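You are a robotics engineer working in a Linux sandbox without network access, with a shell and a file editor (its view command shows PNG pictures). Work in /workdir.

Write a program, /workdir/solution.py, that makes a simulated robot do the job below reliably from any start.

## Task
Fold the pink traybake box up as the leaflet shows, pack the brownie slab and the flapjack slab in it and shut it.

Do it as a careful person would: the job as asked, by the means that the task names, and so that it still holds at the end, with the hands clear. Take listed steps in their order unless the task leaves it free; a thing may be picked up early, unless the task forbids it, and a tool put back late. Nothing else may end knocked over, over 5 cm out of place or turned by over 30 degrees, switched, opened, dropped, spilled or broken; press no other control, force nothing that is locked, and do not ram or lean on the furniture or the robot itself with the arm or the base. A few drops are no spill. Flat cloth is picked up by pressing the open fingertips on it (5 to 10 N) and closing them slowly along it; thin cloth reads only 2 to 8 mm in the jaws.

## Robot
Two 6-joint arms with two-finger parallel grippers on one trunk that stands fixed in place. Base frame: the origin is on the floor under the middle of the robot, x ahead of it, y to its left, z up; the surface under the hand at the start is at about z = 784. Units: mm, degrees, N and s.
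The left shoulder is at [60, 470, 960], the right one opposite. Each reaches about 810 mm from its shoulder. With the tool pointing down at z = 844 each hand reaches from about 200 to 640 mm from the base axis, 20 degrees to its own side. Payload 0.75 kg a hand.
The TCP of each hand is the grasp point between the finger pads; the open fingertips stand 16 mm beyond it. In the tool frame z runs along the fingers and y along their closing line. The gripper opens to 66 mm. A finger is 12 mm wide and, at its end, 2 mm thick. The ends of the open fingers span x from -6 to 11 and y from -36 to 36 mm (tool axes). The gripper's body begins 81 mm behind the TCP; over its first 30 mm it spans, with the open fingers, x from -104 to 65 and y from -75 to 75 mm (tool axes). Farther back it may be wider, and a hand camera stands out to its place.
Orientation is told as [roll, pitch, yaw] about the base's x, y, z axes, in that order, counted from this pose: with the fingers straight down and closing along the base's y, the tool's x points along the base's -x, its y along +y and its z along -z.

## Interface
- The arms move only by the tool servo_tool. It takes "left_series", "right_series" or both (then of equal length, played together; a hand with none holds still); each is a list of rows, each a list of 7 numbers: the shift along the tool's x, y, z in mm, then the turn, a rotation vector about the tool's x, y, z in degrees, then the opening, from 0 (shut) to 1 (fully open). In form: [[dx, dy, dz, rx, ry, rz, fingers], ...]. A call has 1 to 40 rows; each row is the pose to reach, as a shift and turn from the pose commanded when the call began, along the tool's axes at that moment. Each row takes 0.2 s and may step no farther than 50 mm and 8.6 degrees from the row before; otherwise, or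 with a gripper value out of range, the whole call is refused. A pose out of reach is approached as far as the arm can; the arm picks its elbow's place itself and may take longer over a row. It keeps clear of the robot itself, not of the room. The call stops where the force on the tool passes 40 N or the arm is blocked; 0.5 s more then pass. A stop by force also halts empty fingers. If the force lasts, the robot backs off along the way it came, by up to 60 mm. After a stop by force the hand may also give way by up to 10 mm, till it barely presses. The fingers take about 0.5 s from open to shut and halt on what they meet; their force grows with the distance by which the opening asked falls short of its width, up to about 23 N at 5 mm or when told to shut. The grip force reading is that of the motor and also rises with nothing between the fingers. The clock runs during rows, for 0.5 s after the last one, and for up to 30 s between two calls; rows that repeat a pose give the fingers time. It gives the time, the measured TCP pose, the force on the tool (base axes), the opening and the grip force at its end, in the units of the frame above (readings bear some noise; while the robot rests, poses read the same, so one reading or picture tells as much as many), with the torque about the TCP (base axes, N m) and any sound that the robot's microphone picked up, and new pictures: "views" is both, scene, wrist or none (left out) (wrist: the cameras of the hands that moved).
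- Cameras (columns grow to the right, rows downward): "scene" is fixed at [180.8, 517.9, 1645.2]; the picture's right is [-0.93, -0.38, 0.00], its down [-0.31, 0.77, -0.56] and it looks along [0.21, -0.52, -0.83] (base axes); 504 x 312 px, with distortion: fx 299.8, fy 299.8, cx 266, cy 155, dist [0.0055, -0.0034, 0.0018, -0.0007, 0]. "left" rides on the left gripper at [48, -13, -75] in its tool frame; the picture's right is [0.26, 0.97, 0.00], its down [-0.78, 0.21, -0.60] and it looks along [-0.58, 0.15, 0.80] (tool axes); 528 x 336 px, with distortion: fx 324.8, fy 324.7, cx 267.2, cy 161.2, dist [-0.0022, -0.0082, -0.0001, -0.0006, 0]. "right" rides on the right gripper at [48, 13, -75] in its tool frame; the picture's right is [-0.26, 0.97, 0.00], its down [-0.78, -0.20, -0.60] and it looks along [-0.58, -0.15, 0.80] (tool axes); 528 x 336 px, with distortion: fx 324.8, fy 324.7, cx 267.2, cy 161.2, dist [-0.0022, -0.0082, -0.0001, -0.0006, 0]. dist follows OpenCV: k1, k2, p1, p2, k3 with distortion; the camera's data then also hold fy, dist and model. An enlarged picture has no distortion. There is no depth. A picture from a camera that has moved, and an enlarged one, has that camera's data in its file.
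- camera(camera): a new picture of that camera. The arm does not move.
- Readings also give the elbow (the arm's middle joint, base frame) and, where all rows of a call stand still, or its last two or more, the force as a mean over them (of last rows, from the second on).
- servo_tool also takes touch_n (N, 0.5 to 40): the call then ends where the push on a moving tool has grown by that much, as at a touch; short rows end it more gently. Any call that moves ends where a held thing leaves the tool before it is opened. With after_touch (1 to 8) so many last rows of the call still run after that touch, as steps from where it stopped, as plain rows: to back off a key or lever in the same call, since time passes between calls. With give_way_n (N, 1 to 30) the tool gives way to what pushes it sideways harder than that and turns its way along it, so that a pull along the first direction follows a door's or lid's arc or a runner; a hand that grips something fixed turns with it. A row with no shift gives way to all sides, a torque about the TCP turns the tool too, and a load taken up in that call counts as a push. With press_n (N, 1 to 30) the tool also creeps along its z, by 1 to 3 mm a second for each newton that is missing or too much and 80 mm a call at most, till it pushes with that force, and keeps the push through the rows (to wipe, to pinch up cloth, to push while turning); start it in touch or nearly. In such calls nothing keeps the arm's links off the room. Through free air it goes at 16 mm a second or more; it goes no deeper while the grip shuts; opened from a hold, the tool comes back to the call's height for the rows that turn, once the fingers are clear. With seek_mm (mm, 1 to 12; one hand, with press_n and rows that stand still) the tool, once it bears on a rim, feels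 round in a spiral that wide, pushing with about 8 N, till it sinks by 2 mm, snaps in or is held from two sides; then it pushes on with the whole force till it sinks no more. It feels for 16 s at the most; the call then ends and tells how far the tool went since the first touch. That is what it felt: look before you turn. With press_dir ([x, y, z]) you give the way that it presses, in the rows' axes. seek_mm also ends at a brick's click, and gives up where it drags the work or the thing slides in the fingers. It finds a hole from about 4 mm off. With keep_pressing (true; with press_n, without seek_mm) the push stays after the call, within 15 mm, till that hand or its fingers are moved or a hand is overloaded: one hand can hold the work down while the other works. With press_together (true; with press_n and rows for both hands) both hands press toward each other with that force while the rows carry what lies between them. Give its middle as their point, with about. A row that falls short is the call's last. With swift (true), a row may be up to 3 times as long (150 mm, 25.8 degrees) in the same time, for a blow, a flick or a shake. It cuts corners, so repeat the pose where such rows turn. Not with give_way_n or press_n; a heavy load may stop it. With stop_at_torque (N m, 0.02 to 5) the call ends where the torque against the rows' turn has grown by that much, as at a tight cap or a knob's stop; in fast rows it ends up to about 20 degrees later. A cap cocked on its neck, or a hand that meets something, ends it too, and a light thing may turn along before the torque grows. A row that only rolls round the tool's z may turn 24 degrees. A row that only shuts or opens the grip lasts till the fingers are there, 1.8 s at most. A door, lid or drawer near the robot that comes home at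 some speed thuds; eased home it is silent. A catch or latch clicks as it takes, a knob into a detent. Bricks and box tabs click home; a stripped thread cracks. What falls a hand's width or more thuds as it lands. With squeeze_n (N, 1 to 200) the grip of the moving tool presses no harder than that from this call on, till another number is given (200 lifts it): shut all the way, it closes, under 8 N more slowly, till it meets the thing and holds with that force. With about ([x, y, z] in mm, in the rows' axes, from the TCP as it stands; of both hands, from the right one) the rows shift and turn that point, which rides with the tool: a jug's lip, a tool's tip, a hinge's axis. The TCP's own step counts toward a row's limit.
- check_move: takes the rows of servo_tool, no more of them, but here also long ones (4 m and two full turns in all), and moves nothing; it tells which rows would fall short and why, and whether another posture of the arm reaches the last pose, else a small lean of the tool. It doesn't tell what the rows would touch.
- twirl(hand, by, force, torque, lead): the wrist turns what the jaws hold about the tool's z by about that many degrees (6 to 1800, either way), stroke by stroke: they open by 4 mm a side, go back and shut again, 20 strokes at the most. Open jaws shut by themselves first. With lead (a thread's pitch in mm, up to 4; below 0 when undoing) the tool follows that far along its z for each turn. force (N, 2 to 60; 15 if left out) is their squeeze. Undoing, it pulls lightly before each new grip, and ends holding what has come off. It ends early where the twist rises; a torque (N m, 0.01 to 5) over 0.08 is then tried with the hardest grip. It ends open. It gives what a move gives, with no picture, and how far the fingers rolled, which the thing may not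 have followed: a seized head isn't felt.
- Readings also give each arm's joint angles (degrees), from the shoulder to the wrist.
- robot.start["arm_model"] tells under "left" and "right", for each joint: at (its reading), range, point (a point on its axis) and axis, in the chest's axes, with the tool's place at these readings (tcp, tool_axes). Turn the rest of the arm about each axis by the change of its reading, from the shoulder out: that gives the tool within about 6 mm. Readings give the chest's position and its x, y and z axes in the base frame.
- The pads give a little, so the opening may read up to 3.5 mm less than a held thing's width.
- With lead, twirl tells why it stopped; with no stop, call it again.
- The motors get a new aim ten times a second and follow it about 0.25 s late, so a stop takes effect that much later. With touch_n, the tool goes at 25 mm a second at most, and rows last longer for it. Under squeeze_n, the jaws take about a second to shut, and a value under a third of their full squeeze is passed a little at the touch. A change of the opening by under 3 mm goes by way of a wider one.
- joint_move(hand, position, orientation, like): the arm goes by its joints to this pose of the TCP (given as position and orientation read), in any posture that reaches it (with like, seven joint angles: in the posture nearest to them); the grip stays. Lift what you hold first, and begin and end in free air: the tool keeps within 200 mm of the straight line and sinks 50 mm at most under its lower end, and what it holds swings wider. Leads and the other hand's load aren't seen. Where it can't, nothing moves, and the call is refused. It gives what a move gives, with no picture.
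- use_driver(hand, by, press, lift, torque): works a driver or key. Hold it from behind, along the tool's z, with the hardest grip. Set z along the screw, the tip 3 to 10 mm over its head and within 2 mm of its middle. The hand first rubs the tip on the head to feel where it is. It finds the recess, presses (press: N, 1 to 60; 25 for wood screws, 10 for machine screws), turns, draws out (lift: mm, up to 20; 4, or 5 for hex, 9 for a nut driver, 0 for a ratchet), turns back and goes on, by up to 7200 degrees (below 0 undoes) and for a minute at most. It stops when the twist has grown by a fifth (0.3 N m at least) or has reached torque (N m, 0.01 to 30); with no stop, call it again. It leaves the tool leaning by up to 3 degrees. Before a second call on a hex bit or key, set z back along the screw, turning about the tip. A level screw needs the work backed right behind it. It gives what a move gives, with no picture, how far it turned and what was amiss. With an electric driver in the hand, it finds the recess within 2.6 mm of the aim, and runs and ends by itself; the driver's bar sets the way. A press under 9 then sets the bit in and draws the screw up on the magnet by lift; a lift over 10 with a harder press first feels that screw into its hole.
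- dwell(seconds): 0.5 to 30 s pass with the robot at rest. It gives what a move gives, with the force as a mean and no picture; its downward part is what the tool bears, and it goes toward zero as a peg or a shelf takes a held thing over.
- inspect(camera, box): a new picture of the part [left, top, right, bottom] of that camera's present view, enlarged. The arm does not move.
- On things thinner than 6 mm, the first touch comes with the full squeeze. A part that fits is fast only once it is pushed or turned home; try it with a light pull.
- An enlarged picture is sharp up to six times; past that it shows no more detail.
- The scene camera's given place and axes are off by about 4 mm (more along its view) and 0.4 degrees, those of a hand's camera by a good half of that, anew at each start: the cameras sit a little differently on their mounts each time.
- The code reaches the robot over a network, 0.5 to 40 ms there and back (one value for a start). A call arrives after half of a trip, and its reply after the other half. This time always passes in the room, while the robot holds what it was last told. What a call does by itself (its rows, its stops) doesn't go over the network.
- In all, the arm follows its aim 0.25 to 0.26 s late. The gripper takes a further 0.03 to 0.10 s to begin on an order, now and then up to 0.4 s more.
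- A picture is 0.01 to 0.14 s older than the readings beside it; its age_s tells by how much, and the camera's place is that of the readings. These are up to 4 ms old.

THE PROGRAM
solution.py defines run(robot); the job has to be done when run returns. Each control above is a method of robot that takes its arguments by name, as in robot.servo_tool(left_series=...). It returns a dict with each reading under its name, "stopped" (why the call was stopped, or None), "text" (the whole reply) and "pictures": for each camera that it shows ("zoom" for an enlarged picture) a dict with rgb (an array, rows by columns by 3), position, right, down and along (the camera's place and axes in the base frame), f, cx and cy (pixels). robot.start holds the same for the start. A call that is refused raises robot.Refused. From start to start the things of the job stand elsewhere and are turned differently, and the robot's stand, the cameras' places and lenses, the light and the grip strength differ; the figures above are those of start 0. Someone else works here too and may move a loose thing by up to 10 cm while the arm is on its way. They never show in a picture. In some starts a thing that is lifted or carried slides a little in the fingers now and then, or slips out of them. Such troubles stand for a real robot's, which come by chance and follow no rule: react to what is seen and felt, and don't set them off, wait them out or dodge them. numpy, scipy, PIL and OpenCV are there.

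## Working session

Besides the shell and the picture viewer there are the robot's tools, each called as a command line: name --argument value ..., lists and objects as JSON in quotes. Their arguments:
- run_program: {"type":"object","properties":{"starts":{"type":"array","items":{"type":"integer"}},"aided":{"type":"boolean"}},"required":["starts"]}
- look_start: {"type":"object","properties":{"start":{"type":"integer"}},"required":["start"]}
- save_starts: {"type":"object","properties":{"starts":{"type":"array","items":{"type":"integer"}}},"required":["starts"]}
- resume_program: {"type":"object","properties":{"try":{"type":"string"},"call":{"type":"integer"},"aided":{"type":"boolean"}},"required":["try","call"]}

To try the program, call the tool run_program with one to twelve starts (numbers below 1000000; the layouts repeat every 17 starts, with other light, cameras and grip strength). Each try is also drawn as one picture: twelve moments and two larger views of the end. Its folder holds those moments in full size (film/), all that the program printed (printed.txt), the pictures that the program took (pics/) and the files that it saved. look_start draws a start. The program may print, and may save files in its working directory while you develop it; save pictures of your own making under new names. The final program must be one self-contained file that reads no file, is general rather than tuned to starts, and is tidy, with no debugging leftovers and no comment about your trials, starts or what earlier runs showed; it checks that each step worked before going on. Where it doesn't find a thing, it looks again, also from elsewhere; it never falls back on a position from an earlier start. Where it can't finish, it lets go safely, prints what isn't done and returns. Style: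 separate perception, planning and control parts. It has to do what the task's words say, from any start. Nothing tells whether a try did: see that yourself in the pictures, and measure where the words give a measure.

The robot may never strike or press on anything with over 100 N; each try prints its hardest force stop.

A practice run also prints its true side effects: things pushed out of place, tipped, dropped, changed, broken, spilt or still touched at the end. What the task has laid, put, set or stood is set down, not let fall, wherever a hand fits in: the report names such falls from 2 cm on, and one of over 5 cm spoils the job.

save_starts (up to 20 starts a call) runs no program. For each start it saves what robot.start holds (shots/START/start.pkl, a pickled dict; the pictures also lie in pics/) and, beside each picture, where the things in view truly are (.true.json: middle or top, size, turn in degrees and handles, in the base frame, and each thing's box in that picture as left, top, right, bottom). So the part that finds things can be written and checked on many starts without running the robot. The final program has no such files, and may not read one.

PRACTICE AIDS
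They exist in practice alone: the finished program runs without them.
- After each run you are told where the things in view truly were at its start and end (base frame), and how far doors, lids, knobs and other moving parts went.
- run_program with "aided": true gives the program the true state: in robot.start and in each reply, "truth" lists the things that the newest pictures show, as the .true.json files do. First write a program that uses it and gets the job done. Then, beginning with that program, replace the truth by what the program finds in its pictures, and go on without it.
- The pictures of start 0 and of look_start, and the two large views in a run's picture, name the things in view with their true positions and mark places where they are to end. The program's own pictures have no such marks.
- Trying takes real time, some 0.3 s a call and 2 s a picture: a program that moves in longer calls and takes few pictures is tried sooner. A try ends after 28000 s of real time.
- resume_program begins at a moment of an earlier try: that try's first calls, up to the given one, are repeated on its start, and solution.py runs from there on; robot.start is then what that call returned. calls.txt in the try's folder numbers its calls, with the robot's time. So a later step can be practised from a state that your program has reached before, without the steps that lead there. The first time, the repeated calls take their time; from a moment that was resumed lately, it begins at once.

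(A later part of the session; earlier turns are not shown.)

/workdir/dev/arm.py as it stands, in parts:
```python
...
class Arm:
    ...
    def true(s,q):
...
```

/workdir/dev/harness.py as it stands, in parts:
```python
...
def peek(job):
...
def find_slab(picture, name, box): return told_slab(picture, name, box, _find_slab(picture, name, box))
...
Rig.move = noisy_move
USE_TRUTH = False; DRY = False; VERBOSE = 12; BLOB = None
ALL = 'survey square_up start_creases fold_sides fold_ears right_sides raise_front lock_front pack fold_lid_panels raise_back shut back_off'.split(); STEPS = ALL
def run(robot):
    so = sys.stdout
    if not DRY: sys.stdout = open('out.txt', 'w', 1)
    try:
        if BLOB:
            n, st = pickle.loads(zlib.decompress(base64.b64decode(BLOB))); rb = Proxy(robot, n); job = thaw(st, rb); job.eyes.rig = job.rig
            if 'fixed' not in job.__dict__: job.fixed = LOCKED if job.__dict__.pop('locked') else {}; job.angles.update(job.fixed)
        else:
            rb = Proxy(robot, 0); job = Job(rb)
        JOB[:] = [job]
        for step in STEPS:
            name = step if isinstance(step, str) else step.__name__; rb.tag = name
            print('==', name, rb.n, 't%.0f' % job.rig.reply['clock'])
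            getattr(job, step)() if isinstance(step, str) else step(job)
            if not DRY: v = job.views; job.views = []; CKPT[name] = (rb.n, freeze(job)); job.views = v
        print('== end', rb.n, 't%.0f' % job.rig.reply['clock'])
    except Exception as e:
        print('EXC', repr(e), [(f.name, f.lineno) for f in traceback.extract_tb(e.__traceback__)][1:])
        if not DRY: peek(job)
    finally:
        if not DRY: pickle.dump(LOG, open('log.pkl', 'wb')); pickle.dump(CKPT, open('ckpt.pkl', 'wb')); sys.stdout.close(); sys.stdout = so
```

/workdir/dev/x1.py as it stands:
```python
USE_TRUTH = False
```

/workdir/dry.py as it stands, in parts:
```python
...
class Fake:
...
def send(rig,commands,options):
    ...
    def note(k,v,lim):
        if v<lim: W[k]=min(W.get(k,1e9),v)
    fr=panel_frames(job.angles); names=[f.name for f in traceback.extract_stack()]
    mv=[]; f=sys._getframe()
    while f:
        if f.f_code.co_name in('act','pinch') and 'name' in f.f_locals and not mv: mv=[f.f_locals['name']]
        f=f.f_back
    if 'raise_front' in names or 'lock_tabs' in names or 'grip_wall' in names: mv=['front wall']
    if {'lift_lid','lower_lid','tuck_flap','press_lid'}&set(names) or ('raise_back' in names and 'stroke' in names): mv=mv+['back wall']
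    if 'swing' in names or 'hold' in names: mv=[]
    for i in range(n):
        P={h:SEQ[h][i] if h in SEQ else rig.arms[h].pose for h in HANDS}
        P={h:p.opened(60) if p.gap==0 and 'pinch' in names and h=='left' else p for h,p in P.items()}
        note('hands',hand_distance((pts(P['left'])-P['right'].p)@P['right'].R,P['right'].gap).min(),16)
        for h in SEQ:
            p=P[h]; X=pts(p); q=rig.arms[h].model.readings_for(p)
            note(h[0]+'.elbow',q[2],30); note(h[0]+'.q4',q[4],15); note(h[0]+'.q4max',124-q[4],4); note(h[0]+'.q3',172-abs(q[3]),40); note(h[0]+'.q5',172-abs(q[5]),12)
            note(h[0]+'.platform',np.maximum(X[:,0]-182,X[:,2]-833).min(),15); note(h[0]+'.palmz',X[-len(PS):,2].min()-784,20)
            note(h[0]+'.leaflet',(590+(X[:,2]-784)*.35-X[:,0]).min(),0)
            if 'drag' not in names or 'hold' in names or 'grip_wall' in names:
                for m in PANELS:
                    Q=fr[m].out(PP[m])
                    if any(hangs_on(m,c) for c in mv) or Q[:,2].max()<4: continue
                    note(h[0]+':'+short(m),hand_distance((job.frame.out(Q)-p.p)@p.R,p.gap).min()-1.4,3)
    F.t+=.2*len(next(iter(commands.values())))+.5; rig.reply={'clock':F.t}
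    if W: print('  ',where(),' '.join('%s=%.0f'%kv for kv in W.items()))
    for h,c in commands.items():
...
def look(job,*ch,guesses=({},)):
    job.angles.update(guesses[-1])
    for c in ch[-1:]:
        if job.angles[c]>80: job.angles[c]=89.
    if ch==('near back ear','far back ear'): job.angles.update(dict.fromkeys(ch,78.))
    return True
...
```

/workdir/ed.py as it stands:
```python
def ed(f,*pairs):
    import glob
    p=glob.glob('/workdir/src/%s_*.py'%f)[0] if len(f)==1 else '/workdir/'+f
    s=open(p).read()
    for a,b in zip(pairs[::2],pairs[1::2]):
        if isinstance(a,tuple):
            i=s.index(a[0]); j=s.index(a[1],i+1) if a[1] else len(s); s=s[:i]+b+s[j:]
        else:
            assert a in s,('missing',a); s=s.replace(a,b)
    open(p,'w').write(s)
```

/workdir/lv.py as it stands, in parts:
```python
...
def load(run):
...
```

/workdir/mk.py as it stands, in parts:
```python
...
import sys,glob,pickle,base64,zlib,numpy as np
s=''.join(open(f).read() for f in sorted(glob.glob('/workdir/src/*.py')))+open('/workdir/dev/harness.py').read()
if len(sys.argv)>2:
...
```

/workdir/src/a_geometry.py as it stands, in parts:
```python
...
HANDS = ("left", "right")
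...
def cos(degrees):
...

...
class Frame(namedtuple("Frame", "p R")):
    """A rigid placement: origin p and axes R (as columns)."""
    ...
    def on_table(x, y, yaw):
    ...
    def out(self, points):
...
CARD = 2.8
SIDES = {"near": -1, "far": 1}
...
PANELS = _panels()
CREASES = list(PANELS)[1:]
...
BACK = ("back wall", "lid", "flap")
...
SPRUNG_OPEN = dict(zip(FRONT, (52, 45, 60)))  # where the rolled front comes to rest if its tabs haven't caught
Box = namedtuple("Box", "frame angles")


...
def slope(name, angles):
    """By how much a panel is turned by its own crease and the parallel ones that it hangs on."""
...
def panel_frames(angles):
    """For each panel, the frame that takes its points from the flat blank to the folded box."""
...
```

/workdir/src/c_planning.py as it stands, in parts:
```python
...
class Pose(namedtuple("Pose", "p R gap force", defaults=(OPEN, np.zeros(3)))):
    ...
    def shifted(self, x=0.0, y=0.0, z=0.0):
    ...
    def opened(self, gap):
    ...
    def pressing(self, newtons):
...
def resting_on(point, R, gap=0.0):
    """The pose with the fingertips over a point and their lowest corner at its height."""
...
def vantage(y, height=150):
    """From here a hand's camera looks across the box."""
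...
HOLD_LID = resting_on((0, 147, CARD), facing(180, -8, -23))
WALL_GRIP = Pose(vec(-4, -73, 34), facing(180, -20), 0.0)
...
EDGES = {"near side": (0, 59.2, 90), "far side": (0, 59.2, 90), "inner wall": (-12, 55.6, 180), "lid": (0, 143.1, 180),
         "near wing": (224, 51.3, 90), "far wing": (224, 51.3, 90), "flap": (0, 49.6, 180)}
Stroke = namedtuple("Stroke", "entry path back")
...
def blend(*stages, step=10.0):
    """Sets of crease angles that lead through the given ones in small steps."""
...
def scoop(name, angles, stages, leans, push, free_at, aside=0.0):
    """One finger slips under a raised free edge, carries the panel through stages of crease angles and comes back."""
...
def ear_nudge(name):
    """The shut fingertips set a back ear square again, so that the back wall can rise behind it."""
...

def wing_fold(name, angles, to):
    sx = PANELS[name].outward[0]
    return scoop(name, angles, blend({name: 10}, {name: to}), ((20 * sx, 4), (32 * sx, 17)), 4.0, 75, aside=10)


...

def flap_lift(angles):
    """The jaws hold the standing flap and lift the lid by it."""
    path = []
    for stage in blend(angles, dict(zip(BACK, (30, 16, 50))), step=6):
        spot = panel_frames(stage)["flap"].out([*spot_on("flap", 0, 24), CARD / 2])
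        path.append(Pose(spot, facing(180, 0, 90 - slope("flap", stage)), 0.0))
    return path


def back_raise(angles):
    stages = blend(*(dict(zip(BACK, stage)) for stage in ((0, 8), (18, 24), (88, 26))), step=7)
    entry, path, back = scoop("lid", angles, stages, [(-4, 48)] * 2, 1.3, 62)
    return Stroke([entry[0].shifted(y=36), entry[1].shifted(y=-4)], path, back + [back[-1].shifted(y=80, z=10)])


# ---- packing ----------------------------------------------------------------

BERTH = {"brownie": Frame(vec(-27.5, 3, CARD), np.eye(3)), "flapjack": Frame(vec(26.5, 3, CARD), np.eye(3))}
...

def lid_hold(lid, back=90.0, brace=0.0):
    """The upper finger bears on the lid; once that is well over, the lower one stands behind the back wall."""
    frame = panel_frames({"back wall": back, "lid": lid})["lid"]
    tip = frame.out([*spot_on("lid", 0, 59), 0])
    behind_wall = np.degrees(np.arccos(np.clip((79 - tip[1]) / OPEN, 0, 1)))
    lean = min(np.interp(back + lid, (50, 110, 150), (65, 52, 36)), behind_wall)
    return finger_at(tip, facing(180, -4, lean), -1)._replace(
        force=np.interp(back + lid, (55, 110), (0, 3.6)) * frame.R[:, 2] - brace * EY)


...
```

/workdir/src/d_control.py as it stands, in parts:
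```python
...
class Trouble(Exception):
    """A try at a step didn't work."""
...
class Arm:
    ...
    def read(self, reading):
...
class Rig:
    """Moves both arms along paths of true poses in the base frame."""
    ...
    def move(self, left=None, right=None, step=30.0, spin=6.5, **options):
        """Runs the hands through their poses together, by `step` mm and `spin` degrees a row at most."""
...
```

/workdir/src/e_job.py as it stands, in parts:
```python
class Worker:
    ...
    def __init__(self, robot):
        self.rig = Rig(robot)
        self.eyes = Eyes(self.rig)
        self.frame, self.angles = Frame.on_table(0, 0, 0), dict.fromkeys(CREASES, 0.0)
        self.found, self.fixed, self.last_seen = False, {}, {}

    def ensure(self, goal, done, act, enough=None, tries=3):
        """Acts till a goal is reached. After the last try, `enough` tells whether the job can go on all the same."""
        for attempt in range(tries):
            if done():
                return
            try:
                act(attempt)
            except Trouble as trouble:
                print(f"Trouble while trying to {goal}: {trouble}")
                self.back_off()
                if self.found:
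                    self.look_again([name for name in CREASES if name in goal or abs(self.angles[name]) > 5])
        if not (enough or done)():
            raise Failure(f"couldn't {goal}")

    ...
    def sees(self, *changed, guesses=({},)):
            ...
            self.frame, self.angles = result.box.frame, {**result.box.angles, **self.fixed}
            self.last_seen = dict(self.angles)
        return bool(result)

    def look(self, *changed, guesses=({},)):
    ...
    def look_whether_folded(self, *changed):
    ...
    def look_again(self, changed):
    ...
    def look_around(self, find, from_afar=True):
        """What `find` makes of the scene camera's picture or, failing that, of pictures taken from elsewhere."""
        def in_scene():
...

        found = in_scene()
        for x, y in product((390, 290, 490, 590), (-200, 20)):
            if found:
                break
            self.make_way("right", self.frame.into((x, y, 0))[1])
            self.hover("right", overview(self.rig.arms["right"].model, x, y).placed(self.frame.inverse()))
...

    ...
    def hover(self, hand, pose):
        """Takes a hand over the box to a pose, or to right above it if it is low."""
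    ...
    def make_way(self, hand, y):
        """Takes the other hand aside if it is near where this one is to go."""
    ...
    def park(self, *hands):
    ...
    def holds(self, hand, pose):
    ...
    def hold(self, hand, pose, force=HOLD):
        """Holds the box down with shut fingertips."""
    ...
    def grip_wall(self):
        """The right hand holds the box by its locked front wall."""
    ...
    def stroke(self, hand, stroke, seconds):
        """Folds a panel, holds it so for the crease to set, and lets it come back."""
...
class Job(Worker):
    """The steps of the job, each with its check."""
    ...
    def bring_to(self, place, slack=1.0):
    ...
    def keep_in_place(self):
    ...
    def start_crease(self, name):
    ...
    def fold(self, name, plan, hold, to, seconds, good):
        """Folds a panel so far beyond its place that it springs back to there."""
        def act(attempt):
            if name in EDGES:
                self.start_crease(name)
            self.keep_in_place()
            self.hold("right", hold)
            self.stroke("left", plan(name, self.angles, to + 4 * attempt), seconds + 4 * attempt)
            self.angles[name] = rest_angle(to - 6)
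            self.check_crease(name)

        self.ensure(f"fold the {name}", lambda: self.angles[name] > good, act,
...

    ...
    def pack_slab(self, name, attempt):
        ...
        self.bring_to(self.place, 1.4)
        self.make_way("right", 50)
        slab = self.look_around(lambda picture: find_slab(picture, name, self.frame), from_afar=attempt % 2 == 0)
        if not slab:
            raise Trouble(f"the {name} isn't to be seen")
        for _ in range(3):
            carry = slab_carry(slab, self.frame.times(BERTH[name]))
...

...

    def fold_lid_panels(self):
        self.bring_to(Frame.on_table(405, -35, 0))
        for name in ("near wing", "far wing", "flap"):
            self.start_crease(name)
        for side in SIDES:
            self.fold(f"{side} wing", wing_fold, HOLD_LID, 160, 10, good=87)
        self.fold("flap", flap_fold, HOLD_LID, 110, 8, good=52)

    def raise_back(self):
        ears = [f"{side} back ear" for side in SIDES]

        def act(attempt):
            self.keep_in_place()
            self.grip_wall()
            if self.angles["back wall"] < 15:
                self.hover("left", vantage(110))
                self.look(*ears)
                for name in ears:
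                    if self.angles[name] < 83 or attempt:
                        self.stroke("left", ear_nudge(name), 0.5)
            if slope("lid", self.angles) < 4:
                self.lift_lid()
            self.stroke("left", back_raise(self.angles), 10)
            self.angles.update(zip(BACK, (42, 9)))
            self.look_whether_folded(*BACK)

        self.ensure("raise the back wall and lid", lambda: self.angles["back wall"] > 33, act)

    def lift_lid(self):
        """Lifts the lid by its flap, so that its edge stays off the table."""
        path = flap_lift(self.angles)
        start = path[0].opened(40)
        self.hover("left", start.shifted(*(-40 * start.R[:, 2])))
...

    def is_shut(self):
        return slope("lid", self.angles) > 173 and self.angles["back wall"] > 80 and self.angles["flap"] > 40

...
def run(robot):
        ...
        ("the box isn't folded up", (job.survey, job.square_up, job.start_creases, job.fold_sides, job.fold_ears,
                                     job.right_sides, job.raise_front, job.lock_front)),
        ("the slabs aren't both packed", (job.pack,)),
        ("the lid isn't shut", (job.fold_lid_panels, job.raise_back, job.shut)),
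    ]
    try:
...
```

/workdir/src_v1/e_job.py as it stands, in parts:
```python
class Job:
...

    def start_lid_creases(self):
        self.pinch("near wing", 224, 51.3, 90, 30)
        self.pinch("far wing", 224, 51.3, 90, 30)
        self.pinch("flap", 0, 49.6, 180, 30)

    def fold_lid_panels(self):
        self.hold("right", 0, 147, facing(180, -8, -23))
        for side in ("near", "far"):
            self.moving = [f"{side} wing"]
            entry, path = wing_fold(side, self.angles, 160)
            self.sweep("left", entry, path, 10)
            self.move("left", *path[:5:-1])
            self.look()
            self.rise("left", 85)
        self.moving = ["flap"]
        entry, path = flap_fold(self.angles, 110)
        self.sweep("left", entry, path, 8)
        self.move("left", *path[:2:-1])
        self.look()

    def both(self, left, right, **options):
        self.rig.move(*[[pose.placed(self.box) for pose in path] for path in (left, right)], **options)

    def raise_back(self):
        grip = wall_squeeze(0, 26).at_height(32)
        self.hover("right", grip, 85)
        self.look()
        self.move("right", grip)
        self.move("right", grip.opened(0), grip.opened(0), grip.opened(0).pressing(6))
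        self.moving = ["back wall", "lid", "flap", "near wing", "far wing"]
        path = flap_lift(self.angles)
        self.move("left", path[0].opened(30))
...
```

```bash
cd /workdir && python3 - <<'EOF'
import json,glob
for s in range(17):
    seen={}
    for f in glob.glob(f'shots/{s}/pics/*.true.json'):
        d=json.load(open(f))
        for t in (d if isinstance(d,list) else d.get('things',[])):
            n=t.get('name')
            if 'traybake box ' in n: continue
            seen[(n,tuple(t.get('middle',t.get('top'))))]=t
    print(s,[(n[:12],[int(v) for v in p],[int(v) for v in t.get('size',[])],int(t.get('turn',0))) for (n,p),t in seen.items() if 'pink' not in n])
EOF
```

```text
Traceback (most recent call last):
  File "<stdin>", line 9, in <module>
TypeError: 'NoneType' object is not iterable
```

```bash
cd /workdir && python3 - <<'EOF'
import json,glob,sys,numpy as np
G={}; exec(''.join(open(f).read() for f in sorted(glob.glob('src/*.py'))),G)
for s in range(17):
    seen={}
    for f in glob.glob(f'shots/{s}/pics/*.true.json'):
        for t in json.load(open(f))['things']:
            seen[(t['name'],tuple(t.get('centre',t.get('top',[]))))]=t
    sl=[G['Frame'].on_table(*p[:2],t['yaw']-90) for (n,p),t in seen.items() if 'slab' in n]
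    y=G['work_place']((70,115),112,sl).p[1]
    print(s,int(y),[(n[:9],[int(v) for v in p],[int(v) for v in t.get('size',[])],int(t.get('yaw',0))) for (n,p),t in seen.items() if 'pink' not in n and 'slab' not in n])
EOF
```

```text
0 70 []
1 70 []
2 70 []
3 70 []
4 70 []
5 70 []
6 70 []
7 70 []
8 70 []
9 70 []
10 70 []
11 70 []
12 93 []
13 115 []
14 70 []
15 70 []
16 73 []
```

```bash
cd /workdir && python3 - <<'EOF'
import pickle,glob
done=set()
for d in sorted(glob.glob('runs/06[569]_start*')+glob.glob('runs/04[89]_start*')):
    s=int(d.split('start')[1])%17
    if s in done: continue
    try: L=pickle.load(open(d+'/log.pkl','rb'))
    except Exception as e: continue
    seen={}
    for e in L:
        for t in e['r'].get('truth') or []:
            if 'pink' not in t['name'] and 'slab' not in t['name']: seen[(t['name'][:9],tuple(int(v) for v in t.get('size',[])))]=([int(v) for v in t['centre']],int(t.get('yaw',0)))
    done.add(s); print(s,seen)
EOF
```

```text
1 {('bundled a', (274, 232, 45)): ([418, 802, 844], -82), ('box leafl', (420, 193, 265)): ([800, 157, 916], -86), ('bundled a', (322, 235, 45)): ([420, 815, 806], -90)}
3 {('bundled a', (274, 232, 45)): ([468, 702, 844], -82), ('bundled a', (322, 235, 45)): ([470, 715, 806], -90), ('box leafl', (420, 193, 265)): ([868, 33, 916], -94)}
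5 {('bundled a', (274, 232, 45)): ([418, 702, 844], -82), ('bundled a', (322, 235, 45)): ([420, 715, 806], -90), ('box leafl', (420, 193, 265)): ([739, 121, 916], -99)}
7 {('box leafl', (420, 193, 265)): ([727, 119, 916], -83), ('bundled a', (274, 232, 45)): ([368, 702, 844], -82), ('bundled a', (322, 235, 45)): ([370, 715, 806], -90)}
9 {('bundled a', (274, 232, 45)): ([418, 802, 844], -82), ('bundled a', (322, 235, 45)): ([420, 815, 806], -90), ('box leafl', (420, 193, 265)): ([747, 179, 916], -91)}
13 {('box leafl', (420, 193, 265)): ([795, 179, 916], -90)}
14 {('bundled a', (274, 232, 45)): ([418, 752, 844], -82), ('bundled a', (322, 235, 45)): ([420, 765, 806], -90), ('box leafl', (420, 193, 265)): ([715, 162, 916], -84)}
15 {('box leafl', (420, 193, 265)): ([761, 142, 916], -99), ('bundled a', (274, 232, 45)): ([418, 752, 844], -82), ('bundled a', (322, 235, 45)): ([420, 765, 806], -90)}
6 {('bundled a', (274, 232, 45)): ([418, 752, 844], -82), ('bundled a', (322, 235, 45)): ([420, 765, 806], -90), ('box leafl', (420, 193, 265)): ([700, 51, 916], -98)}
8 {('bundled a', (274, 232, 45)): ([418, 802, 844], -82), ('bundled a', (322, 235, 45)): ([420, 815, 806], -90), ('box leafl', (420, 193, 265)): ([778, 61, 916], -101)}
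12 {('box leafl', (420, 193, 265)): ([782, 104, 916], -76), ('bundled a', (274, 232, 45)): ([418, 852, 844], -82)}
16 {('bundled a', (274, 232, 45)): ([468, 802, 844], -82)}
0 {('bundled a', (274, 232, 45)): ([468, 702, 844], -82), ('box leafl', (420, 193, 265)): ([781, -49, 916], -95), ('bundled a', (322, 235, 45)): ([470, 715, 806], -90)}
2 {('bundled a', (274, 232, 45)): ([418, 752, 844], -82), ('box leafl', (420, 193, 265)): ([724, 33, 916], -92), ('bundled a', (322, 235, 45)): ([420, 765, 806], -90)}
4 {('bundled a', (274, 232, 45)): ([368, 752, 844], -82), ('bundled a', (322, 235, 45)): ([370, 765, 806], -90), ('box leafl', (420, 193, 265)): ([692, 160, 916], -103)}
```

```bash
cd /workdir && cat > t/e74.py <<'EOF'
import sys; sys.path.insert(0,"/workdir")
from ed import ed
ed('a','''Box = namedtuple("Box", "frame angles")
''','''SPRUNG_UP = dict(zip(BACK, (18, 6)))  # where the creased back comes to rest after it has been held flat
Box = namedtuple("Box", "frame angles")
''')
ed('c',
('def wing_fold(','# ---- packing'),
'''def back_raise(angles):
    stages = blend(*(dict(zip(BACK, stage)) for stage in ((0, 0, 12), (1, 1, 20), (18, 20, 22), (90, 28, 22))), step=5)
    entry, path, back = scoop("flap", angles, stages, ((-4, 20), (-4, 50)), 0.8, 72)
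    return Stroke(entry, path, back + [back[-1].shifted(y=45, z=40)])


''',
'''def lid_hold(lid,''','''def lid_laying(angles):
    """The shut fingertips take the lid, by a spot beside its crease, down to the table."""
    stages = blend(angles, {"back wall": 0, "lid": 0}, step=6)
    return [resting_on(panel_frames(stage)["lid"].out([*HOLD_LID.p[:2], CARD]), HOLD_LID.R) for stage in stages]


def wing_fold(name, angles, to):
    sx = PANELS[name].outward[0]
    return scoop(name, angles, blend({name: 10}, {name: to}), ((20 * sx, 4), (32 * sx, 17)), 4.0, 75, aside=10)


def flap_fold(name, angles, to):
    return scoop(name, angles, blend({name: 10}, {name: to}), [(0, 26)] * 2, 4.0, 45)


def lid_raise(angles):
    """The fingers come down on either side of the folded flap, and the outer one lifts the lid."""
    stages = blend(*(dict(zip(BACK, stage)) for stage in ((0, 8), (18, 24), (88, 26))), step=7)
    entry, path, back = scoop("lid", angles, stages, [(-4, 48)] * 2, 1.3, 62)
    beyond_flap = 17 + EDGES["flap"][1] * max(cos(slope("flap", angles)), 0)
    return Stroke([entry[0].shifted(y=beyond_flap), entry[1].shifted(y=-4)], path,
                  back + [back[-1].shifted(y=80, z=10)])


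def lid_hold(lid,''')
ed('e',
'''        self.found, self.fixed, self.last_seen = False, {}, {}
''','''        self.found, self.fixed, self.last_seen, self.creased = False, {}, {}, set()
''',
'''                    self.look_again([name for name in CREASES if name in goal or abs(self.angles[name]) > 5])
''','''                    self.look_again([name for name in CREASES if name in goal or name in self.creased
                                     or abs(self.angles[name]) > 5])
''',
'''            self.last_seen = dict(self.angles)
''','''            self.last_seen = dict(self.angles)
            self.creased.update(name for name in free if abs(self.angles[name]) > 5)
''',
'''        """Folds a panel so far beyond its place that it springs back to there."""
        def act(attempt):
            if name in EDGES:
                self.start_crease(name)
            self.keep_in_place()
            self.hold("right", hold)
''','''        """Folds a panel so far beyond its place that it springs back to there."""
        def act(attempt):
            if name in EDGES:
                self.start_crease(name)
            if hold is HOLD_LID:
                self.lay_lid_flat()
            else:
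                self.keep_in_place()
                self.hold("right", hold)
''',
'''    # ---- packing ----
''','''    def raise_back(self):
        for name in ("near wing", "far wing", "flap"):
            self.start_crease(name)
        self.ensure("raise the back wall", lambda: self.angles["back wall"] > 25, self.lift_back)

    def lift_back(self, attempt):
        self.start_crease("flap")
        self.keep_in_place()
        self.grip_wall()
        if self.angles["back wall"] < 15:
            ears = [f"{side} back ear" for side in SIDES]
            self.hover("left", vantage(110))
            self.look(*ears)
            for name in ears:
                if self.angles[name] < 83 or attempt:
                    self.stroke("left", ear_nudge(name), 0.5)
        self.stroke("left", back_raise(self.angles), 4)
        self.angles.update(zip(BACK, (38, 6)))
        self.hover("left", vantage(220))
        self.look_whether_folded(*BACK)

    # ---- packing ----
''',
('    def fold_lid_panels(','    def is_shut('),
'''    def fold_lid_panels(self):
        self.bring_to(Frame.on_table(405, -35, 0))
        for side in SIDES:
            self.fold(f"{side} wing", wing_fold, HOLD_LID, 160, 10, good=87)
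        self.fold("flap", flap_fold, HOLD_LID, 110, 8, good=52)

    def lay_lid_flat(self):
        """The right hand holds the sprung lid down, so that the table backs it while its wings and flap are folded."""
        if not self.holds("right", HOLD_LID):
            self.keep_in_place()
            self.hold("right", lid_laying(self.angles)[0], 0)
            self.move("right", *lid_laying(self.angles), HOLD_LID.pressing(self.HOLD), step=5)
            self.angles.update({"back wall": 0.0, "lid": 0.0})
            self.look()

    def raise_lid(self):
        def act(_):
            if self.holds("right", HOLD_LID):
                self.angles.update(SPRUNG_UP)
                self.hover("left", vantage(280))
                self.move("right", *lid_laying(self.angles)[::-1], step=8)
                self.hover("right", WALL_GRIP.opened(30))
                self.look(*BACK)
            self.keep_in_place()
            self.grip_wall()
            self.stroke("left", lid_raise(self.angles), 10)
            self.angles.update(zip(BACK, (42, 9)))
            self.look_whether_folded(*BACK)

        self.ensure("raise the lid", lambda: self.angles["back wall"] > 33, act)

''',
'''job.raise_front, job.lock_front)),''','''job.raise_front, job.lock_front, job.raise_back)),''',
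'''(job.fold_lid_panels, job.raise_back, job.shut)''','''(job.fold_lid_panels, job.raise_lid, job.shut)''')
ed('dev/harness.py','lock_front pack fold_lid_panels raise_back shut','lock_front raise_back pack fold_lid_panels raise_lid shut',
"job.eyes.rig = job.rig\n","job.eyes.rig = job.rig; job.__dict__.setdefault('creased', set())\n")
ed('dry.py',"{'lift_lid','lower_lid','tuck_flap','press_lid'}&set(names) or ('raise_back' in names and 'stroke' in names)","{'lay_lid_flat','lower_lid','tuck_flap','press_lid'}&set(names) or ({'raise_back','raise_lid'}&set(names) and 'stroke' in names)",
"            note(h[0]+'.leaflet'","            note(h[0]+'.apron',np.maximum(500-X[:,1],X[:,2]-867).min(),15)\n            note(h[0]+'.leaflet'")
EOF
python3 t/e74.py && python3 mk.py dev/x1.py && for l in 11 13; do python3 dry.py $l | sed -n '/== raise_back/,$p'; done
```

```text
== raise_back 0 t702
   pinch/hover/rise l:NBE=-1
   raise_back/lift_back/grip_wall r:NFE=0
   raise_back/lift_back/stroke l:NBE=-8
   raise_back/lift_back/stroke l:FBE=-8
   raise_back/lift_back/stroke l.apron=12
== pack 0 t824
   sight_from_above/hover/rise r:NS=-1
   pack_slab/sight_from_above/hover r.leaflet=-25
   pack/pack_slab/pick_up r.leaflet=-26
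   pack/pack_slab/pick_up r.leaflet=-35
   pack/pack_slab/pick_up r.leaflet=-35
   pack_slab/set_down/carry r.leaflet=-25
   sight_from_above/hover/rise r:FS=-2
== fold_lid_panels 0 t872
   bring_to/drag/grip_wall r:NFE=0
   fold/lay_lid_flat/hold r:L=2
   fold_lid_panels/fold/stroke l.q4=9
   fold_lid_panels/fold/stroke l.q4=9
   fold_lid_panels/fold/stroke l.leaflet=-0
== raise_lid 0 t975
   raise_lid r:BW=-5 r:L=-5
   raise_lid/hover/rise r:BW=1 r:L=1
   raise_lid/grip_wall r:NFE=0
== shut 0 t1020
   shut/lower_lid l.palmz=16
   shut/lower_lid l.palmz=16 r:FR=0
== back_off 0 t1073
== end 0 t1082
== raise_back 0 t690
   pinch/hover/rise l:NBE=-1
   raise_back/start_crease/pinch l.apron=11
   raise_back/start_crease/pinch l.apron=2
   raise_back/start_crease/pinch l.apron=2
   raise_back/start_crease/pinch l.apron=9
   raise_back/lift_back/grip_wall r:NFE=0
   raise_back/lift_back/stroke l:NBE=-8
   raise_back/lift_back/stroke l:FBE=-8
   raise_back/lift_back/stroke l.apron=-7
   raise_back/lift_back/stroke l.apron=-16
   raise_back/lift_back/stroke l.apron=11
== pack 0 t814
   sight_from_above/hover/rise r:NS=-3
   bring_to/drag/grip_wall r:NFE=0
   pack/pack_slab/pick_up r.leaflet=-21
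   pack/pack_slab/pick_up r.leaflet=-30
   pack/pack_slab/pick_up r.leaflet=-18
   pack_slab/set_down/carry r.leaflet=-9
   pack_slab/set_down/carry r:FR=2 r:WT=2
   sight_from_above/hover/rise r:FR=2 r:WT=2 r:FS=3
== fold_lid_panels 0 t873
   bring_to/drag/grip_wall r:NFE=0
   fold/lay_lid_flat/hold r:L=2
   fold_lid_panels/fold/stroke l.q4=9
   fold_lid_panels/fold/stroke l.q4=9
   fold_lid_panels/fold/stroke l.leaflet=-0
== raise_lid 0 t975
   raise_lid r:BW=-5 r:L=-5
   raise_lid/hover/rise r:BW=1 r:L=1
   raise_lid/grip_wall r:NFE=0
== shut 0 t1021
   shut/lower_lid l.palmz=16
   shut/lower_lid l.palmz=16 r:FR=0
== back_off 0 t1074
== end 0 t1083
```

```bash
cd /workdir && cat > dev/x5.py <<'EOF'
STEPS=ALL[ALL.index('raise_back'):] if BLOB else ALL
_wait=Rig.wait
def wait(rig,s):
    _wait(rig,s)
    if s>=3 and JOB[0].locked and not DRY: peek(JOB[0])
Rig.wait=wait
EOF
python3 mk.py dev/x5.py 69_138 lock_front; ls runs | grep 069
```

```text
resume 069_start138 call 350
069_start131
069_start137
069_start138
```

resume_program --try "069_start138" --call 350 --aided true

```text
start 138: the program ran to its end; ended at 1161 s after 247 calls; force stops 0; side effects: none; picture: runs/074_start138/film.png
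truly, at the start (base frame, mm): pink traybake box middle [366.0, 107.0, 785.0], turned 7.0 degrees; brownie slab middle [354.0, -156.0, 793.0], turned 9.0 degrees; pink traybake box inside top [366.0, 109.0, 787.0], turned 7.0 degrees; flapjack slab middle [516.0, -170.0, 793.0], turned -22.0 degrees; pink traybake box inner wall middle [388.0, -63.0, 785.0], turned to -0.0 degrees (shut 90.0, open 0.0); pink traybake box wall top middle [384.0, -31.0, 785.0], turned to -0.0 degrees (shut 90.0, open 0.0); pink traybake box left front ear middle [269.0, -9.0, 785.0], turned to -0.0 degrees (shut 90.0, open 0.0); pink traybake box front wall middle [380.0, 2.0, 785.0], turned to -0.0 degrees (shut 90.0, open 0.0); pink traybake box back wall middle [353.0, 213.0, 785.0], turned to -0.0 degrees (shut 90.0, open 0.0); pink traybake box left back ear middle [243.0, 195.0, 785.0], turned to 0.0 degrees (shut 90.0, open 0.0); pink traybake box left side middle [256.0, 93.0, 785.0], turned to -0.0 degrees (shut 90.0, open 0.0); pink traybake box lid middle [340.0, 313.0, 785.0], turned to 0.0 degrees (shut 90.0, open 0.0); pink traybake box left lid wing middle [241.0, 304.0, 785.0], turned to 0.0 degrees (shut 90.0, open 0.0); pink traybake box right back ear middle [463.0, 223.0, 785.0], turned to 0.0 degrees (shut 90.0, open 0.0); pink traybake box right front ear middle [489.0, 20.0, 785.0], turned to -0.0 degrees (shut 90.0, open 0.0); pink traybake box right side middle [476.0, 121.0, 785.0], turned to -0.0 degrees (shut 90.0, open 0.0)
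truly, at the end (base frame, mm): pink traybake box middle [399.0, -41.0, 785.0], turned -1.0 degrees; pink traybake box wall top middle [399.0, -115.0, 844.0], turned to 91.1 degrees (shut 90.0, open 0.0); bundled apron middle [418.0, 752.0, 844.0], turned -82.0 degrees; pink traybake box front wall middle [398.0, -118.0, 815.0], turned to 89.5 degrees (shut 90.0, open 0.0); pink traybake box inner wall middle [399.0, -111.0, 815.0], turned to 88.2 degrees (shut 90.0, open 0.0); pink traybake box lid flap middle [399.0, -106.0, 814.0], turned to 85.9 degrees (shut 90.0, open 0.0); pink traybake box lid middle [399.0, -34.0, 842.0], turned to 94.0 degrees (shut 90.0, open 0.0); pink traybake box left back ear middle [348.0, 33.0, 815.0], turned to 89.5 degrees (shut 90.0, open 0.0); pink traybake box back wall middle [400.0, 37.0, 815.0], turned to 88.0 degrees (shut 90.0, open 0.0); pink traybake box left side middle [318.0, -40.0, 815.0], turned to 89.6 degrees (shut 90.0, open 0.0); pink traybake box left lid wing middle [324.0, -36.0, 819.0], turned to 94.1 degrees (shut 90.0, open 0.0)
truly, parts that move: pink traybake box inner wall turns from 90 (shut) to 0 (open) degrees: -0 at the start, -0 to 88.3 on the way, 88.2 at the end; pink traybake box wall top turns from 90 (shut) to 0 (open) degrees: -0 at the start, -0 to 93.6 on the way, 91.1 at the end; pink traybake box left front ear turns from 90 (shut) to 0 (open) degrees: -0 at the start, -0 to 89.6 on the way, 89.6 at the end; pink traybake box front wall turns from 90 (shut) to 0 (open) degrees: -0 at the start, -0 to 90 on the way, 89.5 at the end; pink traybake box back wall turns from 90 (shut) to 0 (open) degrees: -0 at the start, -0.1 to 90.4 on the way, 88 at the end; pink traybake box left back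 ear turns from 90 (shut) to 0 (open) degrees: 0 at the start, 0 to 90 on the way, 89.5 at the end; pink traybake box left side turns from 90 (shut) to 0 (open) degrees: -0 at the start, -0 to 89.6 on the way, 89.6 at the end; pink traybake box lid turns from 90 (shut) to 0 (open) degrees: 0 at the start, -0.1 to 94 on the way, 94 at the end
```

```bash
cd /workdir && cat runs/074_start138/out.txt
```

```text
== raise_back 350 t694
  363 peek (398 75 2.2) NW=33
  367 pinch NW=14
  370 pinch FFE=90
  376 peek (401 75 2.7) FW=32
  380 pinch FW=13
  391 peek (403 78 2.8) FL=33
  395 pinch FL=14
  405 lift_bac FBE=85
  412 peek (403 76 2.5) BW=90 L=27 FL=19 NBE=90 FBE=90
  416 lift_bac BW=42 L=12 FL=16 NBE=87 FBE=86
== pack 416 t828
  417 pack_sla b none
  445 sight_sl b (-29 1 1.3)
  449 pack_sla f none
  451 pack_sla f none
  452 pack_sla f none
  454 pack_sla f none
  455 pack_sla f none
  457 pack_sla f none
  458 pack_sla f none
  460 pack_sla f none
  461 pack_sla f none
  463 pack_sla f (104 -245 65.6) ERR[-0.6  2.7  0.  -0.1] tilt 0
  484 sight_sl f (27 2 -1.3)
== fold_lid_panels 487 t920
  493 grip_wal (405 76 2.5)
  497 drag (404 -38 0.1) ERR[ 1.  -2.7 -0.3]
  508 lay_lid_ BW=-0 L=0
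  516 peek (403 -36 0.2) NW=158
  520 check_cr NW=94
  526 peek (403 -36 0.7) FW=156
  530 check_cr FW=93
  538 peek (403 -37 0.7) FL=109
  542 check_cr FL=63
== raise_lid 542 t1037
  550 raise_li L=3 FL=63
  563 peek (402 -38 0.5) BW=90 L=21 NBE=90 FBE=90
  566 raise_li ERR[-2.2  3.2 -0.4] BW=42 L=8 FL=63 NBE=87 FBE=86
== shut 566 t1091
  579 lower_li BW=90 L=59 FL=63 NBE=90(-4~0) FBE=90(-6~1)
  586 peek (401 -39 -0.3) BW=88 L=94 FL=86
  594 peek (401 -39 -0.3) 
  596 press_li FL=86(+4~10) FBE=90(-8~1)
== back_off 596 t1156
== end 597 t1161
```

```bash
cd /workdir && cat > t/bk.py <<'EOF'
import pickle,sys,glob
for d in sorted(glob.glob('/workdir/runs/%03d_start*'%int(sys.argv[1]))):
    L=pickle.load(open(d+'/log.pkl','rb')); print(d[-12:])
    for e in L:
        if 'look' in e and e['tag'] in sys.argv[2:]:
            k=e['look']; t=k['true'] and k['true'][2][1]; g=k['got'] and k['got'][2][1]
            print('  ',e['n'],e['at'].split('/')[-1],*['%s %.1f/%.1f'%(n[:4],t[n] if t else -99,g[n] if g else -99) for n in ('back wall','lid','flap')])
EOF
python3 t/bk.py 74 raise_lid pack; python3 lv.py 74_138 413 418 -c3 -s0.9; cp pics/m.png pics/f1.png;  python3 lv.py 74_138 449 463 -c4 -s0.7
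```

```text
074_start138
   435 set_down back 41.6/41.8 lid 11.5/11.9 flap 15.9/16.3
   448 set_down back 41.6/41.8 lid 11.5/11.8 flap 15.9/16.3
   474 set_down back 41.6/41.8 lid 11.5/11.8 flap 15.9/16.3
   487 set_down back 41.4/41.8 lid 11.4/11.5 flap 15.9/16.3
   550 raise_lid back 0.4/-0.5 lid 3.2/4.9 flap 63.4/64.5
   554 grip_wall back 0.4/-0.5 lid 3.2/4.7 flap 63.4/64.8
   566 raise_lid back 42.4/43.9 lid 7.8/6.4 flap 63.2/63.7
3
10
```

View /workdir/pics/f1.png

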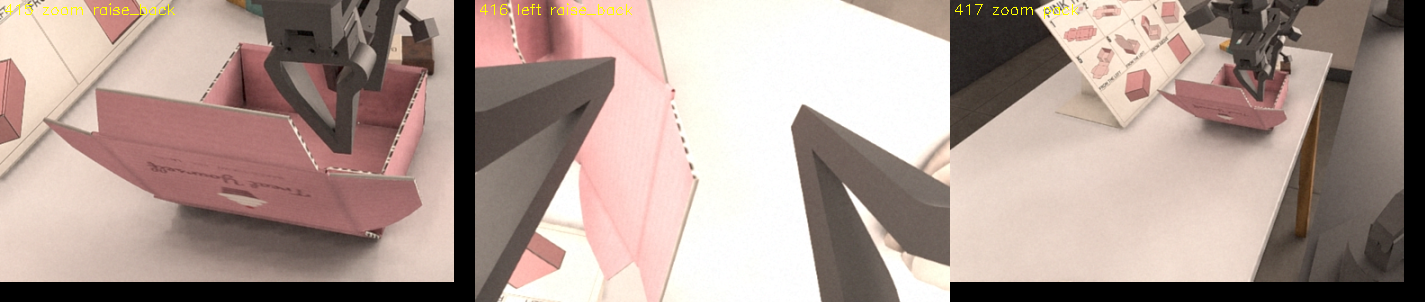

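View /workdir/pics/m.png

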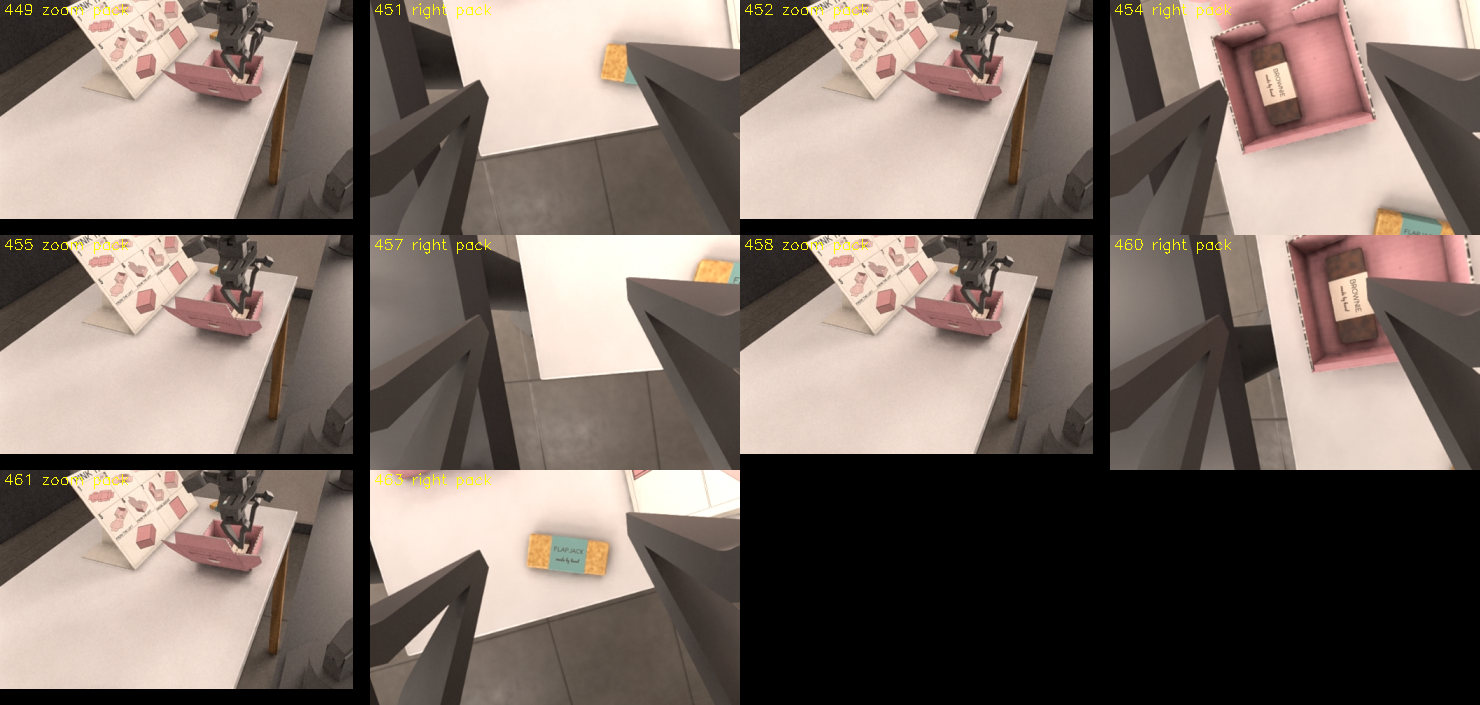

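```bash
cd /workdir && grep -c SPRUNG_UP src/a_geometry.py && cat > t/e75.py <<'EOF'
import sys; sys.path.insert(0,"/workdir")
from ed import ed
old_c=open('/workdir/keep/r73/c_planning.py').read(); old_e=open('/workdir/keep/r73/e_job.py').read()
flap_lift=old_c[old_c.index('def flap_lift('):old_c.index('def back_raise(')]
lift_lid=old_e[old_e.index('    def lift_lid('):old_e.index('    def is_shut(')]
ed('a',('SPRUNG_UP =','Box = '),'')
ed('c','def lid_raise(',flap_lift+'def lid_raise(','beyond_flap = 17 +','beyond_flap = 20 +',
'def back_raise(angles):\n','def back_raise(angles):\n    """One finger under the flap\'s edge takes the lid up, and with it the back wall."""\n')
ed('e',
('    def raise_back(self):','    # ---- packing'),
'''    def start_lid_creases(self):
        for name in ("near wing", "far wing", "flap"):
            self.start_crease(name)

    def raise_back(self):
        by_flap = self.angles["flap"] < 35

        def act(attempt):
            if by_flap:
                self.start_crease("flap")
            self.keep_in_place()
            self.grip_wall()
            if self.angles["back wall"] < 15:
                self.square_back_ears(attempt)
            if not by_flap and slope("lid", self.angles) < 6:
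                self.lift_lid()
            self.stroke("left", (back_raise if by_flap else lid_raise)(self.angles), 10)
            self.angles.update(zip(BACK, (42, 9)))
            self.look_whether_folded(*BACK)

        self.ensure("raise the back wall and lid", lambda: self.angles["back wall"] > 33, act)

    def square_back_ears(self, attempt):
        ears = [f"{side} back ear" for side in SIDES]
        self.hover("left", vantage(110))
        self.look("lid", *ears)
        for name in ears:
            if self.angles[name] < 83 or attempt:
                self.stroke("left", ear_nudge(name), 0.5)

'''+lift_lid,
('    def raise_lid(','    def is_shut('),'',
'''        found = in_scene()
        for x, y''','''        found = in_scene()
        if from_afar and not found:
            self.park(*HANDS)
            found = in_scene()
        for x, y''',
'''        self.make_way("right", 50)
        slab = self.look_around(lambda picture: find_slab(picture, name, self.frame), from_afar=attempt % 2 == 0)
        if not slab:
            raise Trouble(f"the {name} isn't to be seen")
''','''        slab = self.look_around(lambda picture: find_slab(picture, name, self.frame), from_afar=attempt % 3 < 2)
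        if not slab:
            raise Trouble(f"the {name} isn't to be seen")
        self.hover("left", vantage(180))
''',
'''job.lock_front, job.raise_back)),''','''job.lock_front, job.start_lid_creases,
                                     job.raise_back)),''',
'job.raise_lid','job.raise_back')
ed('dev/harness.py','lock_front raise_back pack','lock_front start_lid_creases raise_back pack','USE_TRUTH = False; DRY','Job.raise_lid = Job.raise_back\nUSE_TRUTH = False; DRY')
ed('dev/x5.py',"'raise_back'","'start_lid_creases'")
ed('dry.py',"if ch==('near back ear','far back ear'): job.angles.update(dict.fromkeys(ch,78.))","if ch==('lid','near back ear','far back ear'): job.angles.update(dict.fromkeys(ch[1:],78.))")
EOF
python3 t/e75.py && python3 mk.py dev/x5.py && for l in 11 3; do python3 dry.py $l | sed -n '/== start_lid/,$p' | grep -v leaflet; done; grep -n "def rise" -A10 src/e_job.py | head -12
```

```text
1
== start_lid_creases 0 t702
   pinch/hover/rise l:NBE=-1
== raise_back 0 t770
   raise_back/grip_wall r:NFE=0
   raise_back/square_back_ears/stroke l:NBE=-8
   raise_back/square_back_ears/stroke l:FBE=-8
   raise_back/stroke l.apron=12
== pack 0 t828
   sight_from_above/hover/rise r:NS=-1
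   sight_from_above/hover/rise r:FS=-2
== fold_lid_panels 0 t880
   bring_to/drag/grip_wall r:NFE=0
   fold/lay_lid_flat/hold r:L=2
   fold_lid_panels/fold/stroke l.q4=9
   fold_lid_panels/fold/stroke l.q4=9
== raise_lid 0 t983
   raise_back/grip_wall r:NFE=0
   raise_back/square_back_ears/stroke l:NBE=-8
   raise_back/square_back_ears/stroke l:FBE=-8
   raise_back/lift_lid l:FL=-1
   raise_back/lift_lid l:FL=-4
== shut 0 t1058
   shut/lower_lid l.palmz=16
   shut/lower_lid l.palmz=16 r:FR=0
== back_off 0 t1111
== end 0 t1120
== start_lid_creases 0 t698
   pinch/hover/rise l:NBE=-1
== raise_back 0 t766
   raise_back/grip_wall r:NFE=0
   raise_back/square_back_ears/stroke l:NBE=-8
   raise_back/square_back_ears/stroke l:FBE=-8
   raise_back/stroke l.apron=12
== pack 0 t824
   sight_from_above/hover/rise r:NS=-1
   sight_from_above/hover/rise r:FS=-2
== fold_lid_panels 0 t874
   bring_to/drag/grip_wall r:NFE=0
   fold/lay_lid_flat/hold r:L=2
   fold_lid_panels/fold/stroke l.q4=9
   fold_lid_panels/fold/stroke l.q4=9
== raise_lid 0 t977
   raise_back/grip_wall r:NFE=0
   raise_back/square_back_ears/stroke l:NBE=-8
   raise_back/square_back_ears/stroke l:FBE=-8
   raise_back/lift_lid l:FL=-1
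   raise_back/lift_lid l:FL=-4
== shut 0 t1052
   shut/lower_lid l.palmz=16
   shut/lower_lid l.palmz=16 r:FR=0
== back_off 0 t1106
== end 0 t1114
85:    def rise(self, hand, y_to=None):
86-        """Takes a hand straight up, high enough to pass over the box."""
87-        if self.rig.arms[hand].width > self.pose(hand).gap + 3:
88-            self.rig.release(hand, 20)
89-        pose = self.pose(hand).pressing(0)
90-        clear = above(pose, clear_height(self.angles, pose.p[1], pose.p[1] if y_to is None else y_to))
91-        if clear.p[2] > pose.p[2] + 3:
92-            clear = within_reach(hand, clear.placed(self.frame)).placed(self.frame.inverse())
93-            self.move(hand, pose, pose.toward(clear, 0.1), clear)
94-
95-    def hover(self, hand, pose):
```

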